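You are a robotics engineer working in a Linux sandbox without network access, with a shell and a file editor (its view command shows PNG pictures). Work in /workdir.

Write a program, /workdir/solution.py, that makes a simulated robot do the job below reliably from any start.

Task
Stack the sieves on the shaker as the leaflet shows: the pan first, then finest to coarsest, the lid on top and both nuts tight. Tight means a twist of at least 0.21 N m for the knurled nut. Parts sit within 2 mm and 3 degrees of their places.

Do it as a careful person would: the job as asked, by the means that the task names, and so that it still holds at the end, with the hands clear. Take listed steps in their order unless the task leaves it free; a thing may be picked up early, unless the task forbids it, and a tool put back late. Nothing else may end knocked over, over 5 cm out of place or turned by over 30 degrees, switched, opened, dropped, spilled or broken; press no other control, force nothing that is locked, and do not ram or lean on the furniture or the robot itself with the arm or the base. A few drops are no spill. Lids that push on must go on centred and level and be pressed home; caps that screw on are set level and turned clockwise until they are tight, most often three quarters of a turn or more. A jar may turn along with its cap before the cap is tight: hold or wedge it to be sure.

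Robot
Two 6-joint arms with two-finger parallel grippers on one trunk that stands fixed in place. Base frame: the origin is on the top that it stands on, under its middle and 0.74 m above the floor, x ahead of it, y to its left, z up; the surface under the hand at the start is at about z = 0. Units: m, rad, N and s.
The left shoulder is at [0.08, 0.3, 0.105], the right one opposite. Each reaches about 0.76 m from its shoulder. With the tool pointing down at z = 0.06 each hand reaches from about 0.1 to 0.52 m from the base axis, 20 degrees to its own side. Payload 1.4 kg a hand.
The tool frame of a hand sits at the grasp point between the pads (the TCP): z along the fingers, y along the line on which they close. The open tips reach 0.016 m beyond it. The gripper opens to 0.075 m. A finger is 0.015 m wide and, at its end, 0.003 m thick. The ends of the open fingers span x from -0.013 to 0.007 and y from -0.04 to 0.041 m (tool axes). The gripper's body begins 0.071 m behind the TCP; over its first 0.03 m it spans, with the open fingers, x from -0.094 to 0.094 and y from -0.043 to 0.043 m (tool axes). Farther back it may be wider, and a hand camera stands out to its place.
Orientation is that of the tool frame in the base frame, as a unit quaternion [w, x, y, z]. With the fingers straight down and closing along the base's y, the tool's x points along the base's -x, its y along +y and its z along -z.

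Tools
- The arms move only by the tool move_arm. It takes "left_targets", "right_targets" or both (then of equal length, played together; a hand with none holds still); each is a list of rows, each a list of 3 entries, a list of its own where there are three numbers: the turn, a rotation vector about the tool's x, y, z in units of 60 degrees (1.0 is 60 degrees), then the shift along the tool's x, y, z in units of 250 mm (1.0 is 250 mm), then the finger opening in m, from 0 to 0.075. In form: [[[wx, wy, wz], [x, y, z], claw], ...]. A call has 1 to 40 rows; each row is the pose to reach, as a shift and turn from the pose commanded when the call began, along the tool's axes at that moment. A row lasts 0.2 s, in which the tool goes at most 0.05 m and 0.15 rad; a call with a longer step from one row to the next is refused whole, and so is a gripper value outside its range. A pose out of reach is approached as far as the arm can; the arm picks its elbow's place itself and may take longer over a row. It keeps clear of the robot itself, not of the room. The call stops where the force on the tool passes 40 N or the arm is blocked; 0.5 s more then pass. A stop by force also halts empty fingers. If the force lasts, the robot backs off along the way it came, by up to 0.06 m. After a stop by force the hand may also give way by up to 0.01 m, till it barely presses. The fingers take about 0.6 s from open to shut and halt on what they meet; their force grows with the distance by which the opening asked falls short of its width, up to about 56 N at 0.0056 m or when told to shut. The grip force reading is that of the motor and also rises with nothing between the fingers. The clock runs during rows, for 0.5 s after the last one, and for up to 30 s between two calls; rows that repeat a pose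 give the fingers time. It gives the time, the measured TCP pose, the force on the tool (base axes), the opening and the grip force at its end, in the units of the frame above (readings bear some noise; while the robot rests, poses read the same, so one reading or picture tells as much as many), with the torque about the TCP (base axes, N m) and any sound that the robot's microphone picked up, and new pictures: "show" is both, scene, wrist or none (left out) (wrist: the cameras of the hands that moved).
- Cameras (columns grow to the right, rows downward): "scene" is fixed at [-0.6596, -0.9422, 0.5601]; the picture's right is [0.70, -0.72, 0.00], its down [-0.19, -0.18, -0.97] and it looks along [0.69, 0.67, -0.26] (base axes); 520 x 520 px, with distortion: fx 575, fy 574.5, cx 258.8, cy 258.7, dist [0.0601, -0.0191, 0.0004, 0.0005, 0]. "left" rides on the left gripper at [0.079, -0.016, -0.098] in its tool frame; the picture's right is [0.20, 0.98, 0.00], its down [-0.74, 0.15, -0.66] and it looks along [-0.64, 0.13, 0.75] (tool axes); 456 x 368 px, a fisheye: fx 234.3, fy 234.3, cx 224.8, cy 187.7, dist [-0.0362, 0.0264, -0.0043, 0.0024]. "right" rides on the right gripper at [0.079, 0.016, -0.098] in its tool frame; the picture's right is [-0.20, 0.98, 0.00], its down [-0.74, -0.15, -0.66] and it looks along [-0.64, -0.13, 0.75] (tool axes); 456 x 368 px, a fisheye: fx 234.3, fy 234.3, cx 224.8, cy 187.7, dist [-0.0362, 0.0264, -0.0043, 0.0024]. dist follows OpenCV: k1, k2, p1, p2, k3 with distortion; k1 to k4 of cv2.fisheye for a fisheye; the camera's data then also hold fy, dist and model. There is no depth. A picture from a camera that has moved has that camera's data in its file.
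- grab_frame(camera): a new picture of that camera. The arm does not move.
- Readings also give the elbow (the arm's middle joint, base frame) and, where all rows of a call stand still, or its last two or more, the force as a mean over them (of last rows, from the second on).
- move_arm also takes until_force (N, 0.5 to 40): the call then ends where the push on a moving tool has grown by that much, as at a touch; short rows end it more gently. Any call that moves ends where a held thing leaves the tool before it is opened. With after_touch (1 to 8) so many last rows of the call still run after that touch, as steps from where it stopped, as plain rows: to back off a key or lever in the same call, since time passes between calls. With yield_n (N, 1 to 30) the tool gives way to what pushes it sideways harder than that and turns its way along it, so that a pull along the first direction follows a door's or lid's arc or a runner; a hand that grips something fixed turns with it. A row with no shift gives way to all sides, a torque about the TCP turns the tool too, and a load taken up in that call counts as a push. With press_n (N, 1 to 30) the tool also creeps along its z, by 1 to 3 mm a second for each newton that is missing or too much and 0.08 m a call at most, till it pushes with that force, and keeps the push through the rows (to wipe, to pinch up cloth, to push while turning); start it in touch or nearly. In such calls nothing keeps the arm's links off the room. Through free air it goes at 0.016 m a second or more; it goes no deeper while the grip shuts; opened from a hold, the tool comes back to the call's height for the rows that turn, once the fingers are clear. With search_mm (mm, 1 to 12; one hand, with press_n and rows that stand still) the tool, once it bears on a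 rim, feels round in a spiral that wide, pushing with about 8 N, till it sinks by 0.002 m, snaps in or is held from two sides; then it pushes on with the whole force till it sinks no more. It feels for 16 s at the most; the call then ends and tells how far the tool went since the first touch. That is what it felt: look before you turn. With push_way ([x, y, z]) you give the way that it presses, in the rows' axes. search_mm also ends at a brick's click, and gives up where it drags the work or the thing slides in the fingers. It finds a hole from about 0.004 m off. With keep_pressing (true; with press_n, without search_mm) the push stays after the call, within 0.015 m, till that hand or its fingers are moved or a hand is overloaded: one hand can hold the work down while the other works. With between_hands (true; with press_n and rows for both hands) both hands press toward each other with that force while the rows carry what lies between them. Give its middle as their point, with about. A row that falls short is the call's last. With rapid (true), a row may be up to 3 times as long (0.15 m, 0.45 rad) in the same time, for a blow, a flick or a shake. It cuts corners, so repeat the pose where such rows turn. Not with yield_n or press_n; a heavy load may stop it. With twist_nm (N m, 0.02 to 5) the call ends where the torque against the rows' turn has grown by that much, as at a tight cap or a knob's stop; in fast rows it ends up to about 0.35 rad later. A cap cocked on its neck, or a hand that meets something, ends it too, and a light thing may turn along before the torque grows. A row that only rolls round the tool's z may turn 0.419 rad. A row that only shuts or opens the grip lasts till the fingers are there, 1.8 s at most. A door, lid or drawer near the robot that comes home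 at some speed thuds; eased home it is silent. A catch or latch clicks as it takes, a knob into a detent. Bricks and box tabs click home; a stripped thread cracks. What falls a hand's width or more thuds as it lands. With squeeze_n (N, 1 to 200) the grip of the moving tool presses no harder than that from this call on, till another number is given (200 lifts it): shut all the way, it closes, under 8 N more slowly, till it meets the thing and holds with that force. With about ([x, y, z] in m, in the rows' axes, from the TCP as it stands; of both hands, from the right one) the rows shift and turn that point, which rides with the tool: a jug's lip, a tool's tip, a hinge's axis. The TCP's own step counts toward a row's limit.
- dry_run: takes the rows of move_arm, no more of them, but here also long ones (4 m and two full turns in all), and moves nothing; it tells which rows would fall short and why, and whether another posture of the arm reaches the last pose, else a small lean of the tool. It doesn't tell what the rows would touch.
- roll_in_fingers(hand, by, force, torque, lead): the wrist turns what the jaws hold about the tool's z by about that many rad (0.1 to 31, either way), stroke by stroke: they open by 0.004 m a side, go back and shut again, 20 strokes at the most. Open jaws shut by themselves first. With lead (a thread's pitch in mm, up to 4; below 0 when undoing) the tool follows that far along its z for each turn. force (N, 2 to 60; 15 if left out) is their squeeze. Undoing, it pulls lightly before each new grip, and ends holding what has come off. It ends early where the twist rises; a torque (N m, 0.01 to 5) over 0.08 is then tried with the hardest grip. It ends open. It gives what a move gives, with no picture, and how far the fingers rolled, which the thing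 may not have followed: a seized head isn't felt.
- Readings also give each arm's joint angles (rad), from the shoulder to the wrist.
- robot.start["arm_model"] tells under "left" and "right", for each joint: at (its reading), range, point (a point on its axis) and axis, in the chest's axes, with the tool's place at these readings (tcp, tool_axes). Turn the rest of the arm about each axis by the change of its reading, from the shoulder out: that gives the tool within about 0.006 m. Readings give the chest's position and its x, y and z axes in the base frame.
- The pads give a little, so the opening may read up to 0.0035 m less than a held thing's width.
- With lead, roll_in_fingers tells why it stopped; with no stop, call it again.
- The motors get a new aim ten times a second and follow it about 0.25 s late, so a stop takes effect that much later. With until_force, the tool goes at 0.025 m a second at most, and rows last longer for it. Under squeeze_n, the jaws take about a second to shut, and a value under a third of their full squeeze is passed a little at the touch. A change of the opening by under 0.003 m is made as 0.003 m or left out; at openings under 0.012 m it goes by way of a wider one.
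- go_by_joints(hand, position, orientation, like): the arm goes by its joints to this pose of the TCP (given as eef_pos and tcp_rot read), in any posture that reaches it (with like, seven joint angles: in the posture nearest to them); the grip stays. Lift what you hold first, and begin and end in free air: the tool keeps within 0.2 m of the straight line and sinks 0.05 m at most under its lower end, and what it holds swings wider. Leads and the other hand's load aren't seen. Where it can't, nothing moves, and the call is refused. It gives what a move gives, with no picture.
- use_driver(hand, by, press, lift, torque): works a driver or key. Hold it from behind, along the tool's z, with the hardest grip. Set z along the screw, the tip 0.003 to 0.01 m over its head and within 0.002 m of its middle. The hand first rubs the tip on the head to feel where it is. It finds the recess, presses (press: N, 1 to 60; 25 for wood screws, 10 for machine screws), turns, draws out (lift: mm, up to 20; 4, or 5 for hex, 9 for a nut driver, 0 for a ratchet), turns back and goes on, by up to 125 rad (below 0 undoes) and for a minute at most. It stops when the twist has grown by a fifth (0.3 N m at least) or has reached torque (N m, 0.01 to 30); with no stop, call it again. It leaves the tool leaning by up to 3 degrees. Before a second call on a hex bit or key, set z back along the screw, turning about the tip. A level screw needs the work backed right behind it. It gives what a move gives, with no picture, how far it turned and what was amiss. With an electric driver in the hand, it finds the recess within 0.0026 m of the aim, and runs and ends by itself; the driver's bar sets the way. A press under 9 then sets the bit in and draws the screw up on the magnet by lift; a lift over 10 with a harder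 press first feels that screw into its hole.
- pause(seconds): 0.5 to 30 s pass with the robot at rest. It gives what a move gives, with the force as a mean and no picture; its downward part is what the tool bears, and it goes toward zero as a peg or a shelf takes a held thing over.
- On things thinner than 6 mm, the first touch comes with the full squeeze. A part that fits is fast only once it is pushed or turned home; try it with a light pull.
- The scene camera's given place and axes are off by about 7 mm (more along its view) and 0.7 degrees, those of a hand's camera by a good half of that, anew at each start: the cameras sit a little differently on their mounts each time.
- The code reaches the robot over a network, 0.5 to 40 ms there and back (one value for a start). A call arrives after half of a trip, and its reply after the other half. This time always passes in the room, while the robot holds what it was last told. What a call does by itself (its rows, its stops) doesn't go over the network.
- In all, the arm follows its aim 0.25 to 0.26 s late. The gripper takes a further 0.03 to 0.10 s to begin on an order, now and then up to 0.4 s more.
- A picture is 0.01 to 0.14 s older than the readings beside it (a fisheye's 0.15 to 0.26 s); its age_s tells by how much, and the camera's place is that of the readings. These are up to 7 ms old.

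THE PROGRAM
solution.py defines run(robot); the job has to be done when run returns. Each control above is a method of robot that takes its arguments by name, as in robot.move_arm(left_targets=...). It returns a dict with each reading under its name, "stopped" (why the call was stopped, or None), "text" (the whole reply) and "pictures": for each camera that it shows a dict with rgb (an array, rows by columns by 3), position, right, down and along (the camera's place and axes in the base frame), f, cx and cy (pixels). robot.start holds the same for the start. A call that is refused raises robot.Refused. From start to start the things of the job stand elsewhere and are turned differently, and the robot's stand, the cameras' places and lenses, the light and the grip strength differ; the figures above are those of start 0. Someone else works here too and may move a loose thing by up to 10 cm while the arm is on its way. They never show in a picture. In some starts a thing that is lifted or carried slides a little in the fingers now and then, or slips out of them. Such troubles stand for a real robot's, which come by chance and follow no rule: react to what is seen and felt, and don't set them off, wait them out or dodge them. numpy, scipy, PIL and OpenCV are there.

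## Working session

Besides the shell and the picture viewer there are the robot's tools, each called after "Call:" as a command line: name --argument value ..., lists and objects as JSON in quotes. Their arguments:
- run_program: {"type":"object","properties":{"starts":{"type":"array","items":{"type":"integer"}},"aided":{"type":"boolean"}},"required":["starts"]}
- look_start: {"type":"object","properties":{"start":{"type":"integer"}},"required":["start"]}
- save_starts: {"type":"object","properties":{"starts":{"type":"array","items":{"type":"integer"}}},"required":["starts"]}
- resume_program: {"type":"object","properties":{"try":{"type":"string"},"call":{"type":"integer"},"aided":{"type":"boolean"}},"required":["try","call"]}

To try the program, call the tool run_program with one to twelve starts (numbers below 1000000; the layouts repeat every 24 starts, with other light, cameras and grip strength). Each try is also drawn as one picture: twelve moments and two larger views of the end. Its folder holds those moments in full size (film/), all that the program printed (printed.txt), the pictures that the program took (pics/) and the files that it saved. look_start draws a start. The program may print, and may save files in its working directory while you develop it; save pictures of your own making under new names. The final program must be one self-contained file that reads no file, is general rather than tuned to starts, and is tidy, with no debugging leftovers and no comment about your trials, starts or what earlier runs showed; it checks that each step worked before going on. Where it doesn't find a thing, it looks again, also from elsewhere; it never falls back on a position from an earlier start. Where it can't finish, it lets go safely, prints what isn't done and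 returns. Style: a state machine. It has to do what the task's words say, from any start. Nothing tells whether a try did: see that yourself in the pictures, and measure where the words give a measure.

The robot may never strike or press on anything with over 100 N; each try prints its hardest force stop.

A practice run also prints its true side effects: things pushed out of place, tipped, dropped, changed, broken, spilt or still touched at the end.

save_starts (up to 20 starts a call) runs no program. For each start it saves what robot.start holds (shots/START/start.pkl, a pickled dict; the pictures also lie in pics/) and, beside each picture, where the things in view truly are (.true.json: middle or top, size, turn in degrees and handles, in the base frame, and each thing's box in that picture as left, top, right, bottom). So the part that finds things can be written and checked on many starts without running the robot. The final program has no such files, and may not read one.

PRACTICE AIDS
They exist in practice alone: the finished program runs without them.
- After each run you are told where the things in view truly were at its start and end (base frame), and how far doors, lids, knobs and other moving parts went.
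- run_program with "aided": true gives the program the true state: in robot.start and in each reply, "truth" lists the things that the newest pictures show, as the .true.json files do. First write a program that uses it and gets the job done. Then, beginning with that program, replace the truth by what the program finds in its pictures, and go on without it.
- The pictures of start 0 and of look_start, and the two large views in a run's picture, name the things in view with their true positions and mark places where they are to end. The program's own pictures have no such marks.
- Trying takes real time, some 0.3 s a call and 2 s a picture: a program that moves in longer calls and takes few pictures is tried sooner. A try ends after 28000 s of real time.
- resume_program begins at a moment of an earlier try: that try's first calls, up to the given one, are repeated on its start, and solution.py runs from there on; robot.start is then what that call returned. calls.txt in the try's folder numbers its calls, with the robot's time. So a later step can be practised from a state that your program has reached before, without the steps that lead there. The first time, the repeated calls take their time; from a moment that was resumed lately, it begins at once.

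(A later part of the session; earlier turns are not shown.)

Call:
run_program --starts '[0,1,2,3,4,5,6,8,12,15,16,17]' --aided true

```text
start 0: the program ran to its end; ended at 70 s after 28 calls; force stops 0; side effects: none; picture: runs/018_start0/film.png
truly, at the start (base frame, m): sieve pan middle [0.405, -0.407, 0.017], turned 177.0 degrees; blue sieve middle [0.236, 0.183, 0.017], turned -61.0 degrees; green sieve middle [0.299, -0.246, 0.017], turned -84.0 degrees; yellow sieve middle [0.392, 0.381, 0.017], turned -91.0 degrees; red sieve middle [0.248, 0.393, 0.017], turned -2.0 degrees; black sieve middle [0.432, 0.231, 0.017], turned -131.0 degrees; clamp lid middle [0.486, -0.186, 0.019], turned 100.0 degrees; knurled nut middle [0.3, -0.147, 0.008], turned -75.0 degrees; knurled nut middle [0.25, 0.032, 0.008], turned -48.0 degrees; leaflet middle [0.67, 0.312, 0.133], turned -90.0 degrees
truly, at the end (base frame, m): sieve pan middle [0.405, -0.407, 0.017], turned 177.0 degrees; blue sieve middle [0.236, 0.183, 0.017], turned -61.0 degrees; green sieve middle [0.299, -0.246, 0.017], turned -84.0 degrees; yellow sieve middle [0.392, 0.381, 0.017], turned -91.0 degrees; red sieve middle [0.248, 0.393, 0.017], turned -2.0 degrees; black sieve middle [0.432, 0.231, 0.017], turned -131.0 degrees; clamp lid middle [0.486, -0.186, 0.019], turned 100.0 degrees; knurled nut middle [0.3, -0.147, 0.008], turned -75.0 degrees; knurled nut middle [0.25, 0.032, 0.008], turned -48.0 degrees
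 pan:7 blu:8 gre:8 yel:11 red:8 bla:10 lid:7 fir:8 sec:8 [ 0.3757  0.0065 -0.0053] 55.6 69.7

start 1: the program ran to its end; ended at 66 s after 28 calls; force stops 0; side effects: none; picture: runs/018_start1/film.png
truly, at the start (base frame, m): sieve pan middle [0.277, -0.16, 0.017], turned 97.0 degrees; blue sieve middle [0.207, 0.26, 0.017], turned -32.0 degrees; green sieve middle [0.122, 0.091, 0.017], turned 18.0 degrees; yellow sieve middle [0.392, 0.524, 0.017], turned 145.0 degrees; red sieve middle [0.177, 0.436, 0.017], turned -62.0 degrees; black sieve middle [0.378, 0.327, 0.017], turned -45.0 degrees; clamp lid middle [0.5, -0.142, 0.019], turned -25.0 degrees; knurled nut middle [0.194, -0.037, 0.008], turned -60.0 degrees; knurled nut middle [0.333, -0.051, 0.008], turned -33.0 degrees; leaflet middle [0.67, 0.419, 0.133], turned -91.0 degrees
truly, at the end (base frame, m): sieve pan middle [0.277, -0.16, 0.017], turned 97.0 degrees; blue sieve middle [0.207, 0.26, 0.017], turned -32.0 degrees; green sieve middle [0.122, 0.091, 0.017], turned 18.0 degrees; yellow sieve middle [0.392, 0.524, 0.017], turned 145.0 degrees; red sieve middle [0.177, 0.436, 0.017], turned -62.0 degrees; black sieve middle [0.378, 0.327, 0.017], turned -45.0 degrees; clamp lid middle [0.5, -0.142, 0.019], turned -25.0 degrees; knurled nut middle [0.194, -0.037, 0.008], turned -60.0 degrees; knurled nut middle [0.333, -0.051, 0.008], turned -33.0 degrees
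 pan:8 blu:-- gre:-- yel:7 red:-- bla:-- lid:10L fir:8L sec:7 [ 0.366   0.1042 -0.0153] 50.3 66.2

start 2: the program ran to its end; ended at 69 s after 28 calls; force stops 0; side effects: none; picture: runs/018_start2/film.png
truly, at the start (base frame, m): sieve pan middle [0.283, -0.223, 0.017], turned 88.0 degrees; blue sieve middle [0.247, 0.308, 0.017], turned 36.0 degrees; green sieve middle [0.175, -0.077, 0.017], turned -99.0 degrees; yellow sieve middle [0.424, 0.52, 0.017], turned -48.0 degrees; red sieve middle [0.176, 0.475, 0.017], turned 98.0 degrees; black sieve middle [0.445, 0.3, 0.017], turned 102.0 degrees; clamp lid middle [0.451, -0.062, 0.019], turned -160.0 degrees; knurled nut middle [0.104, 0.073, 0.008], turned 116.0 degrees; knurled nut middle [0.493, 0.134, 0.008], turned 170.0 degrees; leaflet middle [0.624, 0.459, 0.133], turned -90.0 degrees
truly, at the end (base frame, m): sieve pan middle [0.283, -0.223, 0.017], turned 88.0 degrees; blue sieve middle [0.247, 0.308, 0.017], turned 36.0 degrees; green sieve middle [0.175, -0.077, 0.017], turned -99.0 degrees; yellow sieve middle [0.424, 0.52, 0.017], turned -48.0 degrees; red sieve middle [0.176, 0.475, 0.017], turned 98.0 degrees; black sieve middle [0.445, 0.3, 0.017], turned 102.0 degrees; clamp lid middle [0.451, -0.062, 0.019], turned -160.0 degrees; knurled nut middle [0.104, 0.073, 0.008], turned 116.0 degrees; knurled nut middle [0.493, 0.134, 0.008], turned 170.0 degrees; leaflet middle [0.624, 0.459, 0.133], turned -90.0 degrees
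 pan:2 blu:5 gre:-- yel:3 red:3 bla:2 lid:2 fir:2 sec:2 [ 0.3196  0.1123 -0.001 ] 54.7 68.5

start 3: the program ran to its end; ended at 73 s after 28 calls; force stops 0; side effects: none; picture: runs/018_start3/film.png
truly, at the start (base frame, m): sieve pan middle [0.131, -0.126, 0.017], turned 30.0 degrees; blue sieve middle [0.243, 0.364, 0.017], turned -145.0 degrees; green sieve middle [0.32, 0.015, 0.017], turned -111.0 degrees; yellow sieve middle [0.43, 0.599, 0.017], turned -171.0 degrees; red sieve middle [0.183, 0.603, 0.017], turned 127.0 degrees; black sieve middle [0.434, 0.449, 0.017], turned 90.0 degrees; clamp lid middle [0.512, -0.049, 0.019], turned -168.0 degrees; knurled nut middle [0.181, 0.128, 0.008], turned 104.0 degrees; knurled nut middle [0.121, 0.03, 0.008], turned 151.0 degrees; leaflet middle [0.664, 0.585, 0.133], turned -91.0 degrees
truly, at the end (base frame, m): sieve pan middle [0.131, -0.126, 0.017], turned 30.0 degrees; green sieve middle [0.32, 0.015, 0.017], turned -111.0 degrees; red sieve middle [0.183, 0.603, 0.017], turned 127.0 degrees; clamp lid middle [0.512, -0.049, 0.019], turned -168.0 degrees; knurled nut middle [0.181, 0.128, 0.008], turned 104.0 degrees; knurled nut middle [0.121, 0.03, 0.008], turned 151.0 degrees
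 pan:-- blu:9 gre:9 yel:14 red:-- bla:-- lid:9 fir:9 sec:4 [ 0.3765  0.2041 -0.0085] 59.0 73.4

start 4: the program ran to its end; ended at 77 s after 28 calls; force stops 0; side effects: none; picture: runs/018_start4/film.png
truly, at the start (base frame, m): sieve pan middle [0.168, -0.097, 0.017], turned 109.0 degrees; blue sieve middle [0.309, 0.394, 0.017], turned -56.0 degrees; green sieve middle [0.149, 0.13, 0.017], turned 102.0 degrees; yellow sieve middle [0.478, 0.401, 0.017], turned 99.0 degrees; red sieve middle [0.191, 0.568, 0.017], turned -112.0 degrees; black sieve middle [0.538, 0.22, 0.017], turned -121.0 degrees; clamp lid middle [0.422, -0.118, 0.019], turned 180.0 degrees; knurled nut middle [0.156, 0.253, 0.008], turned 82.0 degrees; knurled nut middle [0.298, 0.499, 0.008], turned 179.0 degrees; leaflet middle [0.667, 0.54, 0.133], turned -90.0 degrees
truly, at the end (base frame, m): sieve pan middle [0.168, -0.097, 0.017], turned 109.0 degrees; blue sieve middle [0.309, 0.394, 0.017], turned -56.0 degrees; green sieve middle [0.149, 0.13, 0.017], turned 102.0 degrees; yellow sieve middle [0.478, 0.401, 0.017], turned 99.0 degrees; red sieve middle [0.191, 0.568, 0.017], turned -112.0 degrees; black sieve middle [0.538, 0.22, 0.017], turned -121.0 degrees; clamp lid middle [0.422, -0.118, 0.019], turned 180.0 degrees; knurled nut middle [0.156, 0.253, 0.008], turned 82.0 degrees; knurled nut middle [0.298, 0.499, 0.008], turned 179.0 degrees
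 pan:9 blu:-- gre:-- yel:8 red:-- bla:8 lid:8 fir:8 sec:8 [0.3759 0.2094 0.0022] 62.3 76.6

start 5: the program ran to its end; ended at 66 s after 28 calls; force stops 0; side effects: none; picture: runs/018_start5/film.png
truly, at the start (base frame, m): sieve pan middle [0.247, -0.349, 0.017], turned -81.0 degrees; blue sieve middle [0.191, 0.138, 0.017], turned 35.0 degrees; green sieve middle [0.188, -0.073, 0.017], turned -102.0 degrees; yellow sieve middle [0.524, 0.025, 0.017], turned 153.0 degrees; red sieve middle [0.29, 0.336, 0.017], turned -96.0 degrees; black sieve middle [0.463, 0.182, 0.017], turned 116.0 degrees; clamp lid middle [0.513, -0.294, 0.019], turned -98.0 degrees; knurled nut middle [0.442, 0.349, 0.008], turned 159.0 degrees; knurled nut middle [0.329, -0.17, 0.008], turned -142.0 degrees; leaflet middle [0.658, 0.359, 0.133], turned -89.0 degrees
truly, at the end (base frame, m): sieve pan middle [0.247, -0.349, 0.017], turned -81.0 degrees; blue sieve middle [0.191, 0.138, 0.017], turned 35.0 degrees; green sieve middle [0.188, -0.073, 0.017], turned -102.0 degrees; yellow sieve middle [0.524, 0.025, 0.017], turned 153.0 degrees; red sieve middle [0.29, 0.336, 0.017], turned -96.0 degrees; black sieve middle [0.463, 0.182, 0.017], turned 116.0 degrees; clamp lid middle [0.513, -0.294, 0.019], turned -98.0 degrees; knurled nut middle [0.442, 0.349, 0.008], turned 159.0 degrees; knurled nut middle [0.329, -0.17, 0.008], turned -142.0 degrees
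 pan:-- blu:-- gre:5 yel:6 red:8 bla:6 lid:4 fir:9 sec:3 [ 0.3733  0.0105 -0.0074] 52.0 66.4

start 6: the program ran to its end; ended at 52 s after 18 calls; force stops 0; side effects: none; picture: runs/018_start6/film.png
truly, at the start (base frame, m): sieve pan middle [0.35, -0.613, 0.017], turned 113.0 degrees; blue sieve middle [0.118, -0.141, 0.017], turned 154.0 degrees; green sieve middle [0.211, -0.367, 0.017], turned 115.0 degrees; yellow sieve middle [0.442, 0.189, 0.017], turned 156.0 degrees; red sieve middle [0.256, 0.18, 0.017], turned -164.0 degrees; black sieve middle [0.422, 0.028, 0.017], turned -173.0 degrees; clamp lid middle [0.539, -0.434, 0.019], turned 175.0 degrees; knurled nut middle [0.42, -0.36, 0.008], turned 74.0 degrees; knurled nut middle [0.192, 0.046, 0.008], turned -147.0 degrees; leaflet middle [0.669, 0.153, 0.133], turned -90.0 degrees
truly, at the end (base frame, m): sieve pan middle [0.35, -0.613, 0.017], turned 113.0 degrees; blue sieve middle [0.118, -0.141, 0.017], turned 154.0 degrees; green sieve middle [0.211, -0.367, 0.017], turned 115.0 degrees; yellow sieve middle [0.442, 0.189, 0.017], turned 156.0 degrees; red sieve middle [0.256, 0.18, 0.017], turned -164.0 degrees; black sieve middle [0.422, 0.028, 0.017], turned -173.0 degrees; clamp lid middle [0.539, -0.434, 0.019], turned 175.0 degrees; knurled nut middle [0.42, -0.36, 0.008], turned 74.0 degrees; knurled nut middle [0.192, 0.046, 0.008], turned -147.0 degrees
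SETBACK there is no clear way
 pan:10 blu:-- gre:5 yel:9 red:-- bla:7 lid:9 fir:8 sec:5 [ 0.369  -0.1843  0.0172] 51.6 40.4

start 8: the program ran to its end; ended at 69 s after 28 calls; force stops 0; side effects: none; picture: runs/018_start8/film.png
truly, at the start (base frame, m): sieve pan middle [0.249, -0.261, 0.017], turned 8.0 degrees; blue sieve middle [0.288, 0.274, 0.017], turned -107.0 degrees; green sieve middle [0.216, -0.116, 0.017], turned 120.0 degrees; yellow sieve middle [0.418, 0.47, 0.017], turned -82.0 degrees; red sieve middle [0.162, 0.431, 0.017], turned 91.0 degrees; black sieve middle [0.444, 0.253, 0.017], turned -65.0 degrees; clamp lid middle [0.519, -0.168, 0.019], turned -123.0 degrees; knurled nut middle [0.185, 0.2, 0.008], turned 95.0 degrees; knurled nut middle [0.173, 0.007, 0.008], turned 15.0 degrees; leaflet middle [0.65, 0.434, 0.133], turned -91.0 degrees
truly, at the end (base frame, m): sieve pan middle [0.249, -0.261, 0.017], turned 8.0 degrees; blue sieve middle [0.288, 0.274, 0.017], turned -107.0 degrees; green sieve middle [0.216, -0.116, 0.017], turned 120.0 degrees; yellow sieve middle [0.418, 0.47, 0.017], turned -82.0 degrees; red sieve middle [0.162, 0.431, 0.017], turned 91.0 degrees; black sieve middle [0.444, 0.253, 0.017], turned -65.0 degrees; clamp lid middle [0.519, -0.168, 0.019], turned -123.0 degrees; knurled nut middle [0.185, 0.2, 0.008], turned 95.0 degrees; knurled nut middle [0.173, 0.007, 0.008], turned 15.0 degrees
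 pan:1 blu:6 gre:-- yel:6 red:8 bla:6 lid:4 fir:4 sec:-- [0.3654 0.0621 0.0086] 54.4 68.8

start 12: the program ran to its end; ended at 64 s after 28 calls; force stops 0; side effects: none; picture: runs/018_start12/film.png
truly, at the start (base frame, m): sieve pan middle [0.353, -0.238, 0.017], turned -180.0 degrees; blue sieve middle [0.208, 0.447, 0.017], turned -44.0 degrees; green sieve middle [0.307, 0.014, 0.017], turned 152.0 degrees; yellow sieve middle [0.417, 0.597, 0.017], turned 112.0 degrees; red sieve middle [0.165, 0.609, 0.017], turned -123.0 degrees; black sieve middle [0.374, 0.422, 0.017], turned 73.0 degrees; clamp lid middle [0.494, -0.102, 0.019], turned 8.0 degrees; knurled nut middle [0.227, 0.281, 0.008], turned 108.0 degrees; knurled nut middle [0.141, 0.166, 0.008], turned 111.0 degrees
truly, at the end (base frame, m): sieve pan middle [0.353, -0.238, 0.017], turned -180.0 degrees; blue sieve middle [0.208, 0.447, 0.017], turned -44.0 degrees; green sieve middle [0.307, 0.014, 0.017], turned 152.0 degrees; yellow sieve middle [0.417, 0.597, 0.017], turned 112.0 degrees; red sieve middle [0.165, 0.609, 0.017], turned -123.0 degrees; black sieve middle [0.374, 0.422, 0.017], turned 73.0 degrees; clamp lid middle [0.494, -0.102, 0.019], turned 8.0 degrees; knurled nut middle [0.227, 0.281, 0.008], turned 108.0 degrees; knurled nut middle [0.141, 0.166, 0.008], turned 111.0 degrees
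 pan:9 blu:-- gre:7 yel:5 red:-- bla:5 lid:7 fir:6 sec:6 [0.3737 0.212  0.0082] 49.5 64.0

start 15: the program ran to its end; ended at 5 s after 2 calls; force stops 0; side effects: none; picture: runs/018_start15/film.png
truly, at the start (base frame, m): sieve pan middle [0.237, -0.051, 0.017], turned 95.0 degrees; blue sieve middle [0.131, 0.462, 0.017], turned 83.0 degrees; green sieve middle [0.294, 0.113, 0.017], turned 5.0 degrees; yellow sieve middle [0.411, 0.534, 0.017], turned 11.0 degrees; red sieve middle [0.176, 0.621, 0.017], turned -120.0 degrees; black sieve middle [0.529, 0.354, 0.017], turned 180.0 degrees; clamp lid middle [0.459, 0.08, 0.019], turned -101.0 degrees; knurled nut middle [0.21, 0.203, 0.008], turned -179.0 degrees
truly, at the end (base frame, m): sieve pan middle [0.237, -0.051, 0.017], turned 95.0 degrees; blue sieve middle [0.131, 0.462, 0.017], turned 83.0 degrees; green sieve middle [0.294, 0.113, 0.017], turned 5.0 degrees; yellow sieve middle [0.411, 0.534, 0.017], turned 11.0 degrees; red sieve middle [0.176, 0.621, 0.017], turned -120.0 degrees; black sieve middle [0.529, 0.354, 0.017], turned 180.0 degrees; clamp lid middle [0.459, 0.08, 0.019], turned -101.0 degrees; knurled nut middle [0.21, 0.203, 0.008], turned -179.0 degrees
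SETBACK there is no clear way
 pan:-- blu:-- gre:-- yel:15 red:-- bla:-- lid:23 fir:-- sec:-- [0.3721 0.31   0.0777] 4.6 5.4

start 16: the program ran to its end; ended at 63 s after 28 calls; force stops 0; side effects: none; picture: runs/018_start16/film.png
truly, at the start (base frame, m): sieve pan middle [0.23, -0.358, 0.017], turned -20.0 degrees; blue sieve middle [0.204, 0.103, 0.017], turned 134.0 degrees; green sieve middle [0.163, -0.161, 0.017], turned -102.0 degrees; yellow sieve middle [0.449, 0.26, 0.017], turned -19.0 degrees; red sieve middle [0.268, 0.285, 0.017], turned -14.0 degrees; black sieve middle [0.481, 0.081, 0.017], turned -14.0 degrees; clamp lid middle [0.495, -0.376, 0.019], turned 139.0 degrees; knurled nut middle [0.493, -0.1, 0.008], turned -122.0 degrees; knurled nut middle [0.339, -0.237, 0.008], turned -119.0 degrees; leaflet middle [0.667, 0.24, 0.133], turned -90.0 degrees
truly, at the end (base frame, m): sieve pan middle [0.23, -0.358, 0.017], turned -20.0 degrees; blue sieve middle [0.204, 0.103, 0.017], turned 134.0 degrees; green sieve middle [0.163, -0.161, 0.017], turned -102.0 degrees; yellow sieve middle [0.449, 0.26, 0.017], turned -19.0 degrees; red sieve middle [0.268, 0.285, 0.017], turned -14.0 degrees; black sieve middle [0.481, 0.081, 0.017], turned -14.0 degrees; clamp lid middle [0.495, -0.376, 0.019], turned 139.0 degrees; knurled nut middle [0.493, -0.1, 0.008], turned -122.0 degrees; knurled nut middle [0.339, -0.237, 0.008], turned -119.0 degrees
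 pan:-- blu:0 gre:2 yel:2 red:1 bla:1 lid:1 fir:1 sec:1 [ 0.3687 -0.0907 -0.0006] 48.6 63.4

start 17: the program ran to its end; ended at 7 s after 2 calls; force stops 0; side effects: none; picture: runs/018_start17/film.png
truly, at the start (base frame, m): sieve pan middle [0.337, -0.008, 0.017], turned 93.0 degrees; blue sieve middle [0.533, 0.254, 0.017], turned 123.0 degrees; green sieve middle [0.142, 0.123, 0.017], turned 9.0 degrees; yellow sieve middle [0.43, 0.489, 0.017], turned -16.0 degrees; red sieve middle [0.273, 0.388, 0.017], turned -106.0 degrees; black sieve middle [0.114, 0.535, 0.017], turned 165.0 degrees; clamp lid middle [0.518, -0.066, 0.019], turned -140.0 degrees; knurled nut middle [0.203, 0.277, 0.008], turned 87.0 degrees; knurled nut middle [0.257, 0.292, 0.008], turned 14.0 degrees; leaflet middle [0.666, 0.556, 0.133], turned -90.0 degrees
truly, at the end (base frame, m): sieve pan middle [0.337, -0.008, 0.017], turned 93.0 degrees; blue sieve middle [0.533, 0.254, 0.017], turned 123.0 degrees; green sieve middle [0.142, 0.123, 0.017], turned 9.0 degrees; yellow sieve middle [0.43, 0.489, 0.017], turned -16.0 degrees; red sieve middle [0.273, 0.388, 0.017], turned -106.0 degrees; black sieve middle [0.114, 0.535, 0.017], turned 165.0 degrees; clamp lid middle [0.518, -0.066, 0.019], turned -140.0 degrees; knurled nut middle [0.203, 0.277, 0.008], turned 87.0 degrees; knurled nut middle [0.257, 0.292, 0.008], turned 14.0 degrees; leaflet middle [0.666, 0.556, 0.133], turned -90.0 degrees
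SETBACK there is no clear way
 pan:-- blu:-- gre:-- yel:7 red:-- bla:-- lid:13 fir:6 sec:-- [0.3709 0.2084 0.0342] 6.4 7.1
```

```bash
cd /workdir; ls runs | tail -13
```

```text
017_start0
018_start0
018_start1
018_start12
018_start15
018_start16
018_start17
018_start2
018_start3
018_start4
018_start5
018_start6
018_start8
```

```bash
cd /workdir && ls -la dev dev/src && wc -l dev/src/*.py && cat dev/make.sh && cat dev/src/10_geometry.py
```

```text
dev:
total 47556
drwxr-xr-x 3 agent agent     4096 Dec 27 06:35 .
drwxr-xr-x 9 agent agent     4096 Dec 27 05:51 ..
-rw-r--r-- 1 agent agent     4138 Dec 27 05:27 ba.py
-rw-r--r-- 1 agent agent     4144 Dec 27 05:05 base.py
-rw-r--r-- 1 agent agent    14619 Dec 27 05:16 cams.pkl
-rw-r--r-- 1 agent agent     1025 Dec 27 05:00 crops.py
-rw-r--r-- 1 agent agent     4174 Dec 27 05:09 eng0.py
-rw-r--r-- 1 agent agent     4187 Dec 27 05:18 eng1.py
-rw-r--r-- 1 agent agent      852 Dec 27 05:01 kin0.py
-rw-r--r-- 1 agent agent     4416 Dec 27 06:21 lib.py
-rw-r--r-- 1 agent agent     1588 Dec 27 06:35 logger.py
-rwxr-xr-x 1 agent agent      180 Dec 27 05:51 make.sh
-rw-r--r-- 1 agent agent      556 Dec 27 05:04 mont.py
-rw-r--r-- 1 agent agent   104040 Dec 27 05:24 obs.pkl
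-rw-r--r-- 1 agent agent     1319 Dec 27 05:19 rig.py
-rw-r--r-- 1 agent agent     1652 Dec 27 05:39 rig2.py
-rw-r--r-- 1 agent agent 48341528 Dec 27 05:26 sh.pkl
-rw-r--r-- 1 agent agent     3328 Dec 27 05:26 sh2.pkl
-rw-r--r-- 1 agent agent     3709 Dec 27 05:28 sh3.pkl
drwxr-xr-x 2 agent agent     4096 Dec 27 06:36 src
-rw-r--r-- 1 agent agent     6730 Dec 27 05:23 sweep.pkl
-rw-r--r-- 1 agent agent     1251 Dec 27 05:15 t1.py
-rw-r--r-- 1 agent agent     1778 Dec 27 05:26 t10.py
-rw-r--r-- 1 agent agent     1947 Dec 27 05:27 t11.py
-rw-r--r-- 1 agent agent      490 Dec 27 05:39 t12.py
-rw-r--r-- 1 agent agent      412 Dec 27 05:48 t13.py
-rw-r--r-- 1 agent agent      745 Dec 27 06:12 t14.py
-rw-r--r-- 1 agent agent     1445 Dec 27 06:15 t15.py
-rw-r--r-- 1 agent agent      978 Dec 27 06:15 t16.py
-rw-r--r-- 1 agent agent      818 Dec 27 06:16 t17.py
-rw-r--r-- 1 agent agent      362 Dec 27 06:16 t18.py
-rw-r--r-- 1 agent agent     2266 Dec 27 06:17 t19.py
-rw-r--r-- 1 agent agent      666 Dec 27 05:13 t2.py
-rw-r--r-- 1 agent agent     1956 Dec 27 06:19 t20.py
-rw-r--r-- 1 agent agent     1578 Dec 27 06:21 t21.py
-rw-r--r-- 1 agent agent     1709 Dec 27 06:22 t22.py
-rw-r--r-- 1 agent agent     1836 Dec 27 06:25 t23.py
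-rw-r--r-- 1 agent agent      934 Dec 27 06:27 t24.py
-rw-r--r-- 1 agent agent      481 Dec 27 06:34 t25.py
-rw-r--r-- 1 agent agent      535 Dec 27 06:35 t26.py
-rw-r--r-- 1 agent agent     1460 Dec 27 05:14 t3.py
-rw-r--r-- 1 agent agent     1282 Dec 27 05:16 t4.py
-rw-r--r-- 1 agent agent      664 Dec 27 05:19 t5.py
-rw-r--r-- 1 agent agent      910 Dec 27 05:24 t6.py
-rw-r--r-- 1 agent agent     2005 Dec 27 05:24 t7.py
-rw-r--r-- 1 agent agent      658 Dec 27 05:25 t8.py
-rw-r--r-- 1 agent agent      535 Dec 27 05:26 t9.py
-rw-r--r-- 1 agent agent     1018 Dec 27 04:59 table.py
-rw-r--r-- 1 agent agent      416 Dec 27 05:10 w.py
-rw-r--r-- 1 agent agent     3891 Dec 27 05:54 x14.py
-rw-r--r-- 1 agent agent     2994 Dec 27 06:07 x17.py
-rw-r--r-- 1 agent agent      223 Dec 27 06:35 x20.py
-rw-r--r-- 1 agent agent      521 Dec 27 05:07 zoom.py

dev/src:
total 76
drwxr-xr-x 2 agent agent  4096 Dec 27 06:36 .
drwxr-xr-x 3 agent agent  4096 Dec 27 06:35 ..
-rw-r--r-- 1 agent agent  6717 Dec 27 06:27 10_geometry.py
-rw-r--r-- 1 agent agent  5227 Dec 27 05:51 20_world.py
-rw-r--r-- 1 agent agent  8181 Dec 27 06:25 30_models.py
-rw-r--r-- 1 agent agent 10239 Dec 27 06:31 32_view.py
-rw-r--r-- 1 agent agent  7575 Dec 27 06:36 40_space.py
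-rw-r--r-- 1 agent agent 10554 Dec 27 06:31 45_eyes.py
-rw-r--r-- 1 agent agent  6529 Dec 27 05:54 50_arm.py
-rw-r--r-- 1 agent agent  2238 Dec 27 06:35 70_job.py
  191 dev/src/10_geometry.py
  122 dev/src/20_world.py
  152 dev/src/30_models.py
  193 dev/src/32_view.py
  140 dev/src/40_space.py
  194 dev/src/45_eyes.py
  141 dev/src/50_arm.py
   51 dev/src/70_job.py
 1184 total
#!/bin/sh
# make.sh [extra files]: concatenate the modules into solution.py
cd /workdir; cat dev/src/*.py "$@" > solution.py; python -m py_compile solution.py && wc -l solution.py
"""Stack the test sieves on their shaker, put the lid on and tighten both nuts.

The hand cameras fit edge models of the things; one Kalman filter keeps their
poses together with the errors of both arms. A state machine (class Job) finds,
takes, carries and seats one part after the other and checks every step.
"""
from dataclasses import dataclass

import cv2
import numpy as np
from scipy.sparse.csgraph import dijkstra
from scipy.spatial.transform import Rotation

# ------------------------------------------------------------------ the things (m)

RINGS = ['pan', 'blue sieve', 'green sieve', 'yellow sieve', 'red sieve', 'black sieve']
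NUTS = ['first nut', 'second nut']
PARTS = RINGS + ['lid'] + NUTS

RING_R, RING_H, RING_SKIRT = 0.0519, 0.034, 0.008
LID_R, LID_SKIRT, LID_TOP, KNOB_R, KNOB_TOP = 0.054, 0.006, 0.014, 0.0127, 0.038
BUSH_R, BUSH_TOP = 0.0118, 0.022
NUT_R, NUT_H, COLLAR_R, COLLAR_H = 0.0135, 0.015, 0.008, 0.005
PLATE_X, PLATE_Y, PLATE_FOOT, PLATE_TOP = 0.0608, 0.084, 0.0344, 0.045
SEAT_TOP = 0.055
ROD_Y, ROD_R, ROD_TOP = 0.070, 0.0037, 0.2496
THREAD_START = 0.2345  # height of a nut's underside where the thread takes it

# ------------------------------------------------------------------ poses

X, Y, Z = 0, 1, 2
UP = np.array([0.0, 0.0, 1.0])


def turn(axis, angle):
    """Rotation(s) about a coordinate axis as 4x4 matrices."""
    angle = np.asarray(angle, float)
    i, j = (axis + 1) % 3, (axis + 2) % 3
    pose = np.tile(np.eye(4), angle.shape + (1, 1))
    pose[..., i, i] = pose[..., j, j] = np.cos(angle)
    pose[..., j, i] = np.sin(angle)
    pose[..., i, j] = -np.sin(angle)
    return pose


def shift(offset):
    offset = np.asarray(offset, float)
    pose = np.tile(np.eye(4), offset.shape[:-1] + (1, 1))
    pose[..., :3, 3] = offset
    return pose


def rise(height):
    return shift(UP * height)


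def inverse(pose):
    return np.linalg.inv(pose)


def carry(pose, points):
    """Points (n, 3) as seen from the parent frame of the pose(s)."""
    return np.asarray(points, float) @ pose[..., :3, :3].swapaxes(-1, -2) + pose[..., None, :3, 3]


def upright(six):
    """Pose(s) from x, y, z, the lean about x and y, and the yaw."""
    six = np.asarray(six, float)
    return shift(six[..., :3]) @ turn(X, six[..., 3]) @ turn(Y, six[..., 4]) @ turn(Z, six[..., 5])


def six_of(pose):
    return np.r_[pose[:3, 3], Rotation.from_matrix(pose[:3, :3]).as_euler('XYZ')]


def nudge(pose, step):
    """The pose shifted by step[:3] and turned about its own origin by step[3:], in parent axes."""
    moved = shift(pose[:3, 3] + step[:3])
    moved[:3, :3] = Rotation.from_rotvec(step[3:]).as_matrix() @ pose[:3, :3]
    return moved


def step_between(start, end):
    """The step(s) for which nudge(start, step) is end."""
    spin = Rotation.from_matrix(end[..., :3, :3] @ start[..., :3, :3].swapaxes(-1, -2))
    return np.concatenate([end[..., :3, 3] - start[..., :3, 3], spin.as_rotvec()], -1)


def blend(start, end, count):
    step = step_between(start, end)
    return np.array([nudge(start, step * k / count) for k in range(count + 1)])


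def lean_of(pose):
    return np.arccos(np.clip(pose[2, 2], -1, 1))


def yaw_of(pose):
    return np.arctan2(pose[1, 0], pose[0, 0])


def wrap(angle, period=2 * np.pi):
    return (angle + period / 2) % period - period / 2


def grid(*axes):
    return np.stack(np.meshgrid(*axes, indexing='ij'), -1).reshape(-1, len(axes))


def length(vectors):
    return np.linalg.norm(vectors, axis=-1)


# ------------------------------------------------------------------ the arms

SIDES = {'left': 1, 'right': -1}
DOWN = np.diag([-1.0, 1.0, -1.0, 1.0])
UPPER_ARM, FOREARM, WRIST_DROP, SHOULDER_OUT = 0.264, (0.245, 0.060), 0.074, 0.02
WRIST_IN_TOOL = np.array([-0.044, 0.0, -0.1663])
JOINT_LOW = np.array([-2.58, -1.535, 0.035, -1.535, -1.535, -2.059])
JOINT_HIGH = np.array([2.58, 2.059, 3.054, 1.535, 1.535, 2.059])


def other(side):
    return 'left' if side == 'right' else 'right'


def arm_base(side):
    return np.array([0.06, 0.3 * SIDES[side], 0.105])


def bearing(side, point):
    """Direction of a point from the arm's base."""
    base = arm_base(side)
    return np.arctan2(point[..., 1] - base[1], point[..., 0] - base[0])


def camera_mount(side):
    sign = SIDES[side]
    return shift([0.0785, -0.016 * sign, -0.0984]) @ turn(Z, 2.9383 * sign) @ turn(Y, 0.7163) @ turn(Z, -np.pi / 2)


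def link_frames(side, q):
    """Frames of the upper arm, forearm, wrist link and tool at joint angles q."""
    upper = shift(arm_base(side)) @ turn(Z, q[..., 0]) @ shift([SHOULDER_OUT, 0, 0]) @ turn(Y, q[..., 1])
    fore = upper @ rise(UPPER_ARM) @ turn(Y, q[..., 2] - np.pi / 2)
    wrist = fore @ shift([FOREARM[0], 0, FOREARM[1]]) @ turn(Y, q[..., 3] - np.pi / 2)
    tool = wrist @ rise(-WRIST_DROP) @ turn(X, q[..., 4]) @ turn(Z, q[..., 5]) @ DOWN @ shift(-WRIST_IN_TOOL)
    return upper, fore, wrist, tool


def forward(side, q):
    return link_frames(side, q)[-1]


def backward(side, tool):
    """Joint angles for tool pose(s); NaN where the arm is too short."""
    centre = carry(tool, [WRIST_IN_TOOL])[..., 0, :] - arm_base(side)
    swing = np.arctan2(centre[..., 1], centre[..., 0])
    hand = turn(Z, -swing) @ tool @ DOWN
    pitch = np.arctan2(hand[..., 0, 2], hand[..., 2, 2])
    out = length(centre[..., :2]) - SHOULDER_OUT + WRIST_DROP * np.sin(pitch)
    high = centre[..., 2] + WRIST_DROP * np.cos(pitch)
    fore = np.hypot(*FOREARM)
    cosine = (out ** 2 + high ** 2 - UPPER_ARM ** 2 - fore ** 2) / (2 * UPPER_ARM * fore)
    bend = np.arccos(np.where(np.abs(cosine) <= 1, cosine, np.nan))
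    shoulder = np.arctan2(out, high) - np.arctan2(fore * np.sin(bend), UPPER_ARM + fore * cosine)
    elbow = bend + np.arctan2(FOREARM[1], FOREARM[0])
    return np.stack([swing, shoulder, elbow, pitch + np.pi - shoulder - elbow,
                     np.arcsin(np.clip(-hand[..., 1, 2], -1, 1)),
                     np.arctan2(hand[..., 1, 0], hand[..., 1, 1])], -1)


def joint_room(q):
    """How far the joints are from their limits; a stretched elbow counts as a limit."""
    room = np.minimum(q - JOINT_LOW, JOINT_HIGH - q).min(-1)
    return np.nan_to_num(np.minimum(room, (q[..., 2] - 0.45) / 2), nan=-1.0)


def stance_pose(stance):
    """Tool pose(s) from x, y, z, the heading and the tilt of the fingers out of the vertical."""
    stance = np.asarray(stance, float)
    return shift(stance[..., :3]) @ turn(Z, stance[..., 3]) @ turn(Y, -stance[..., 4]) @ DOWN


def stance_of(tool):
    heading = np.arctan2(-tool[0, 1], tool[1, 1])
    ahead = tool[0, 2] * np.cos(heading) + tool[1, 2] * np.sin(heading)
    return np.r_[tool[:3, 3], heading, np.arctan2(ahead, -tool[2, 2])]
```

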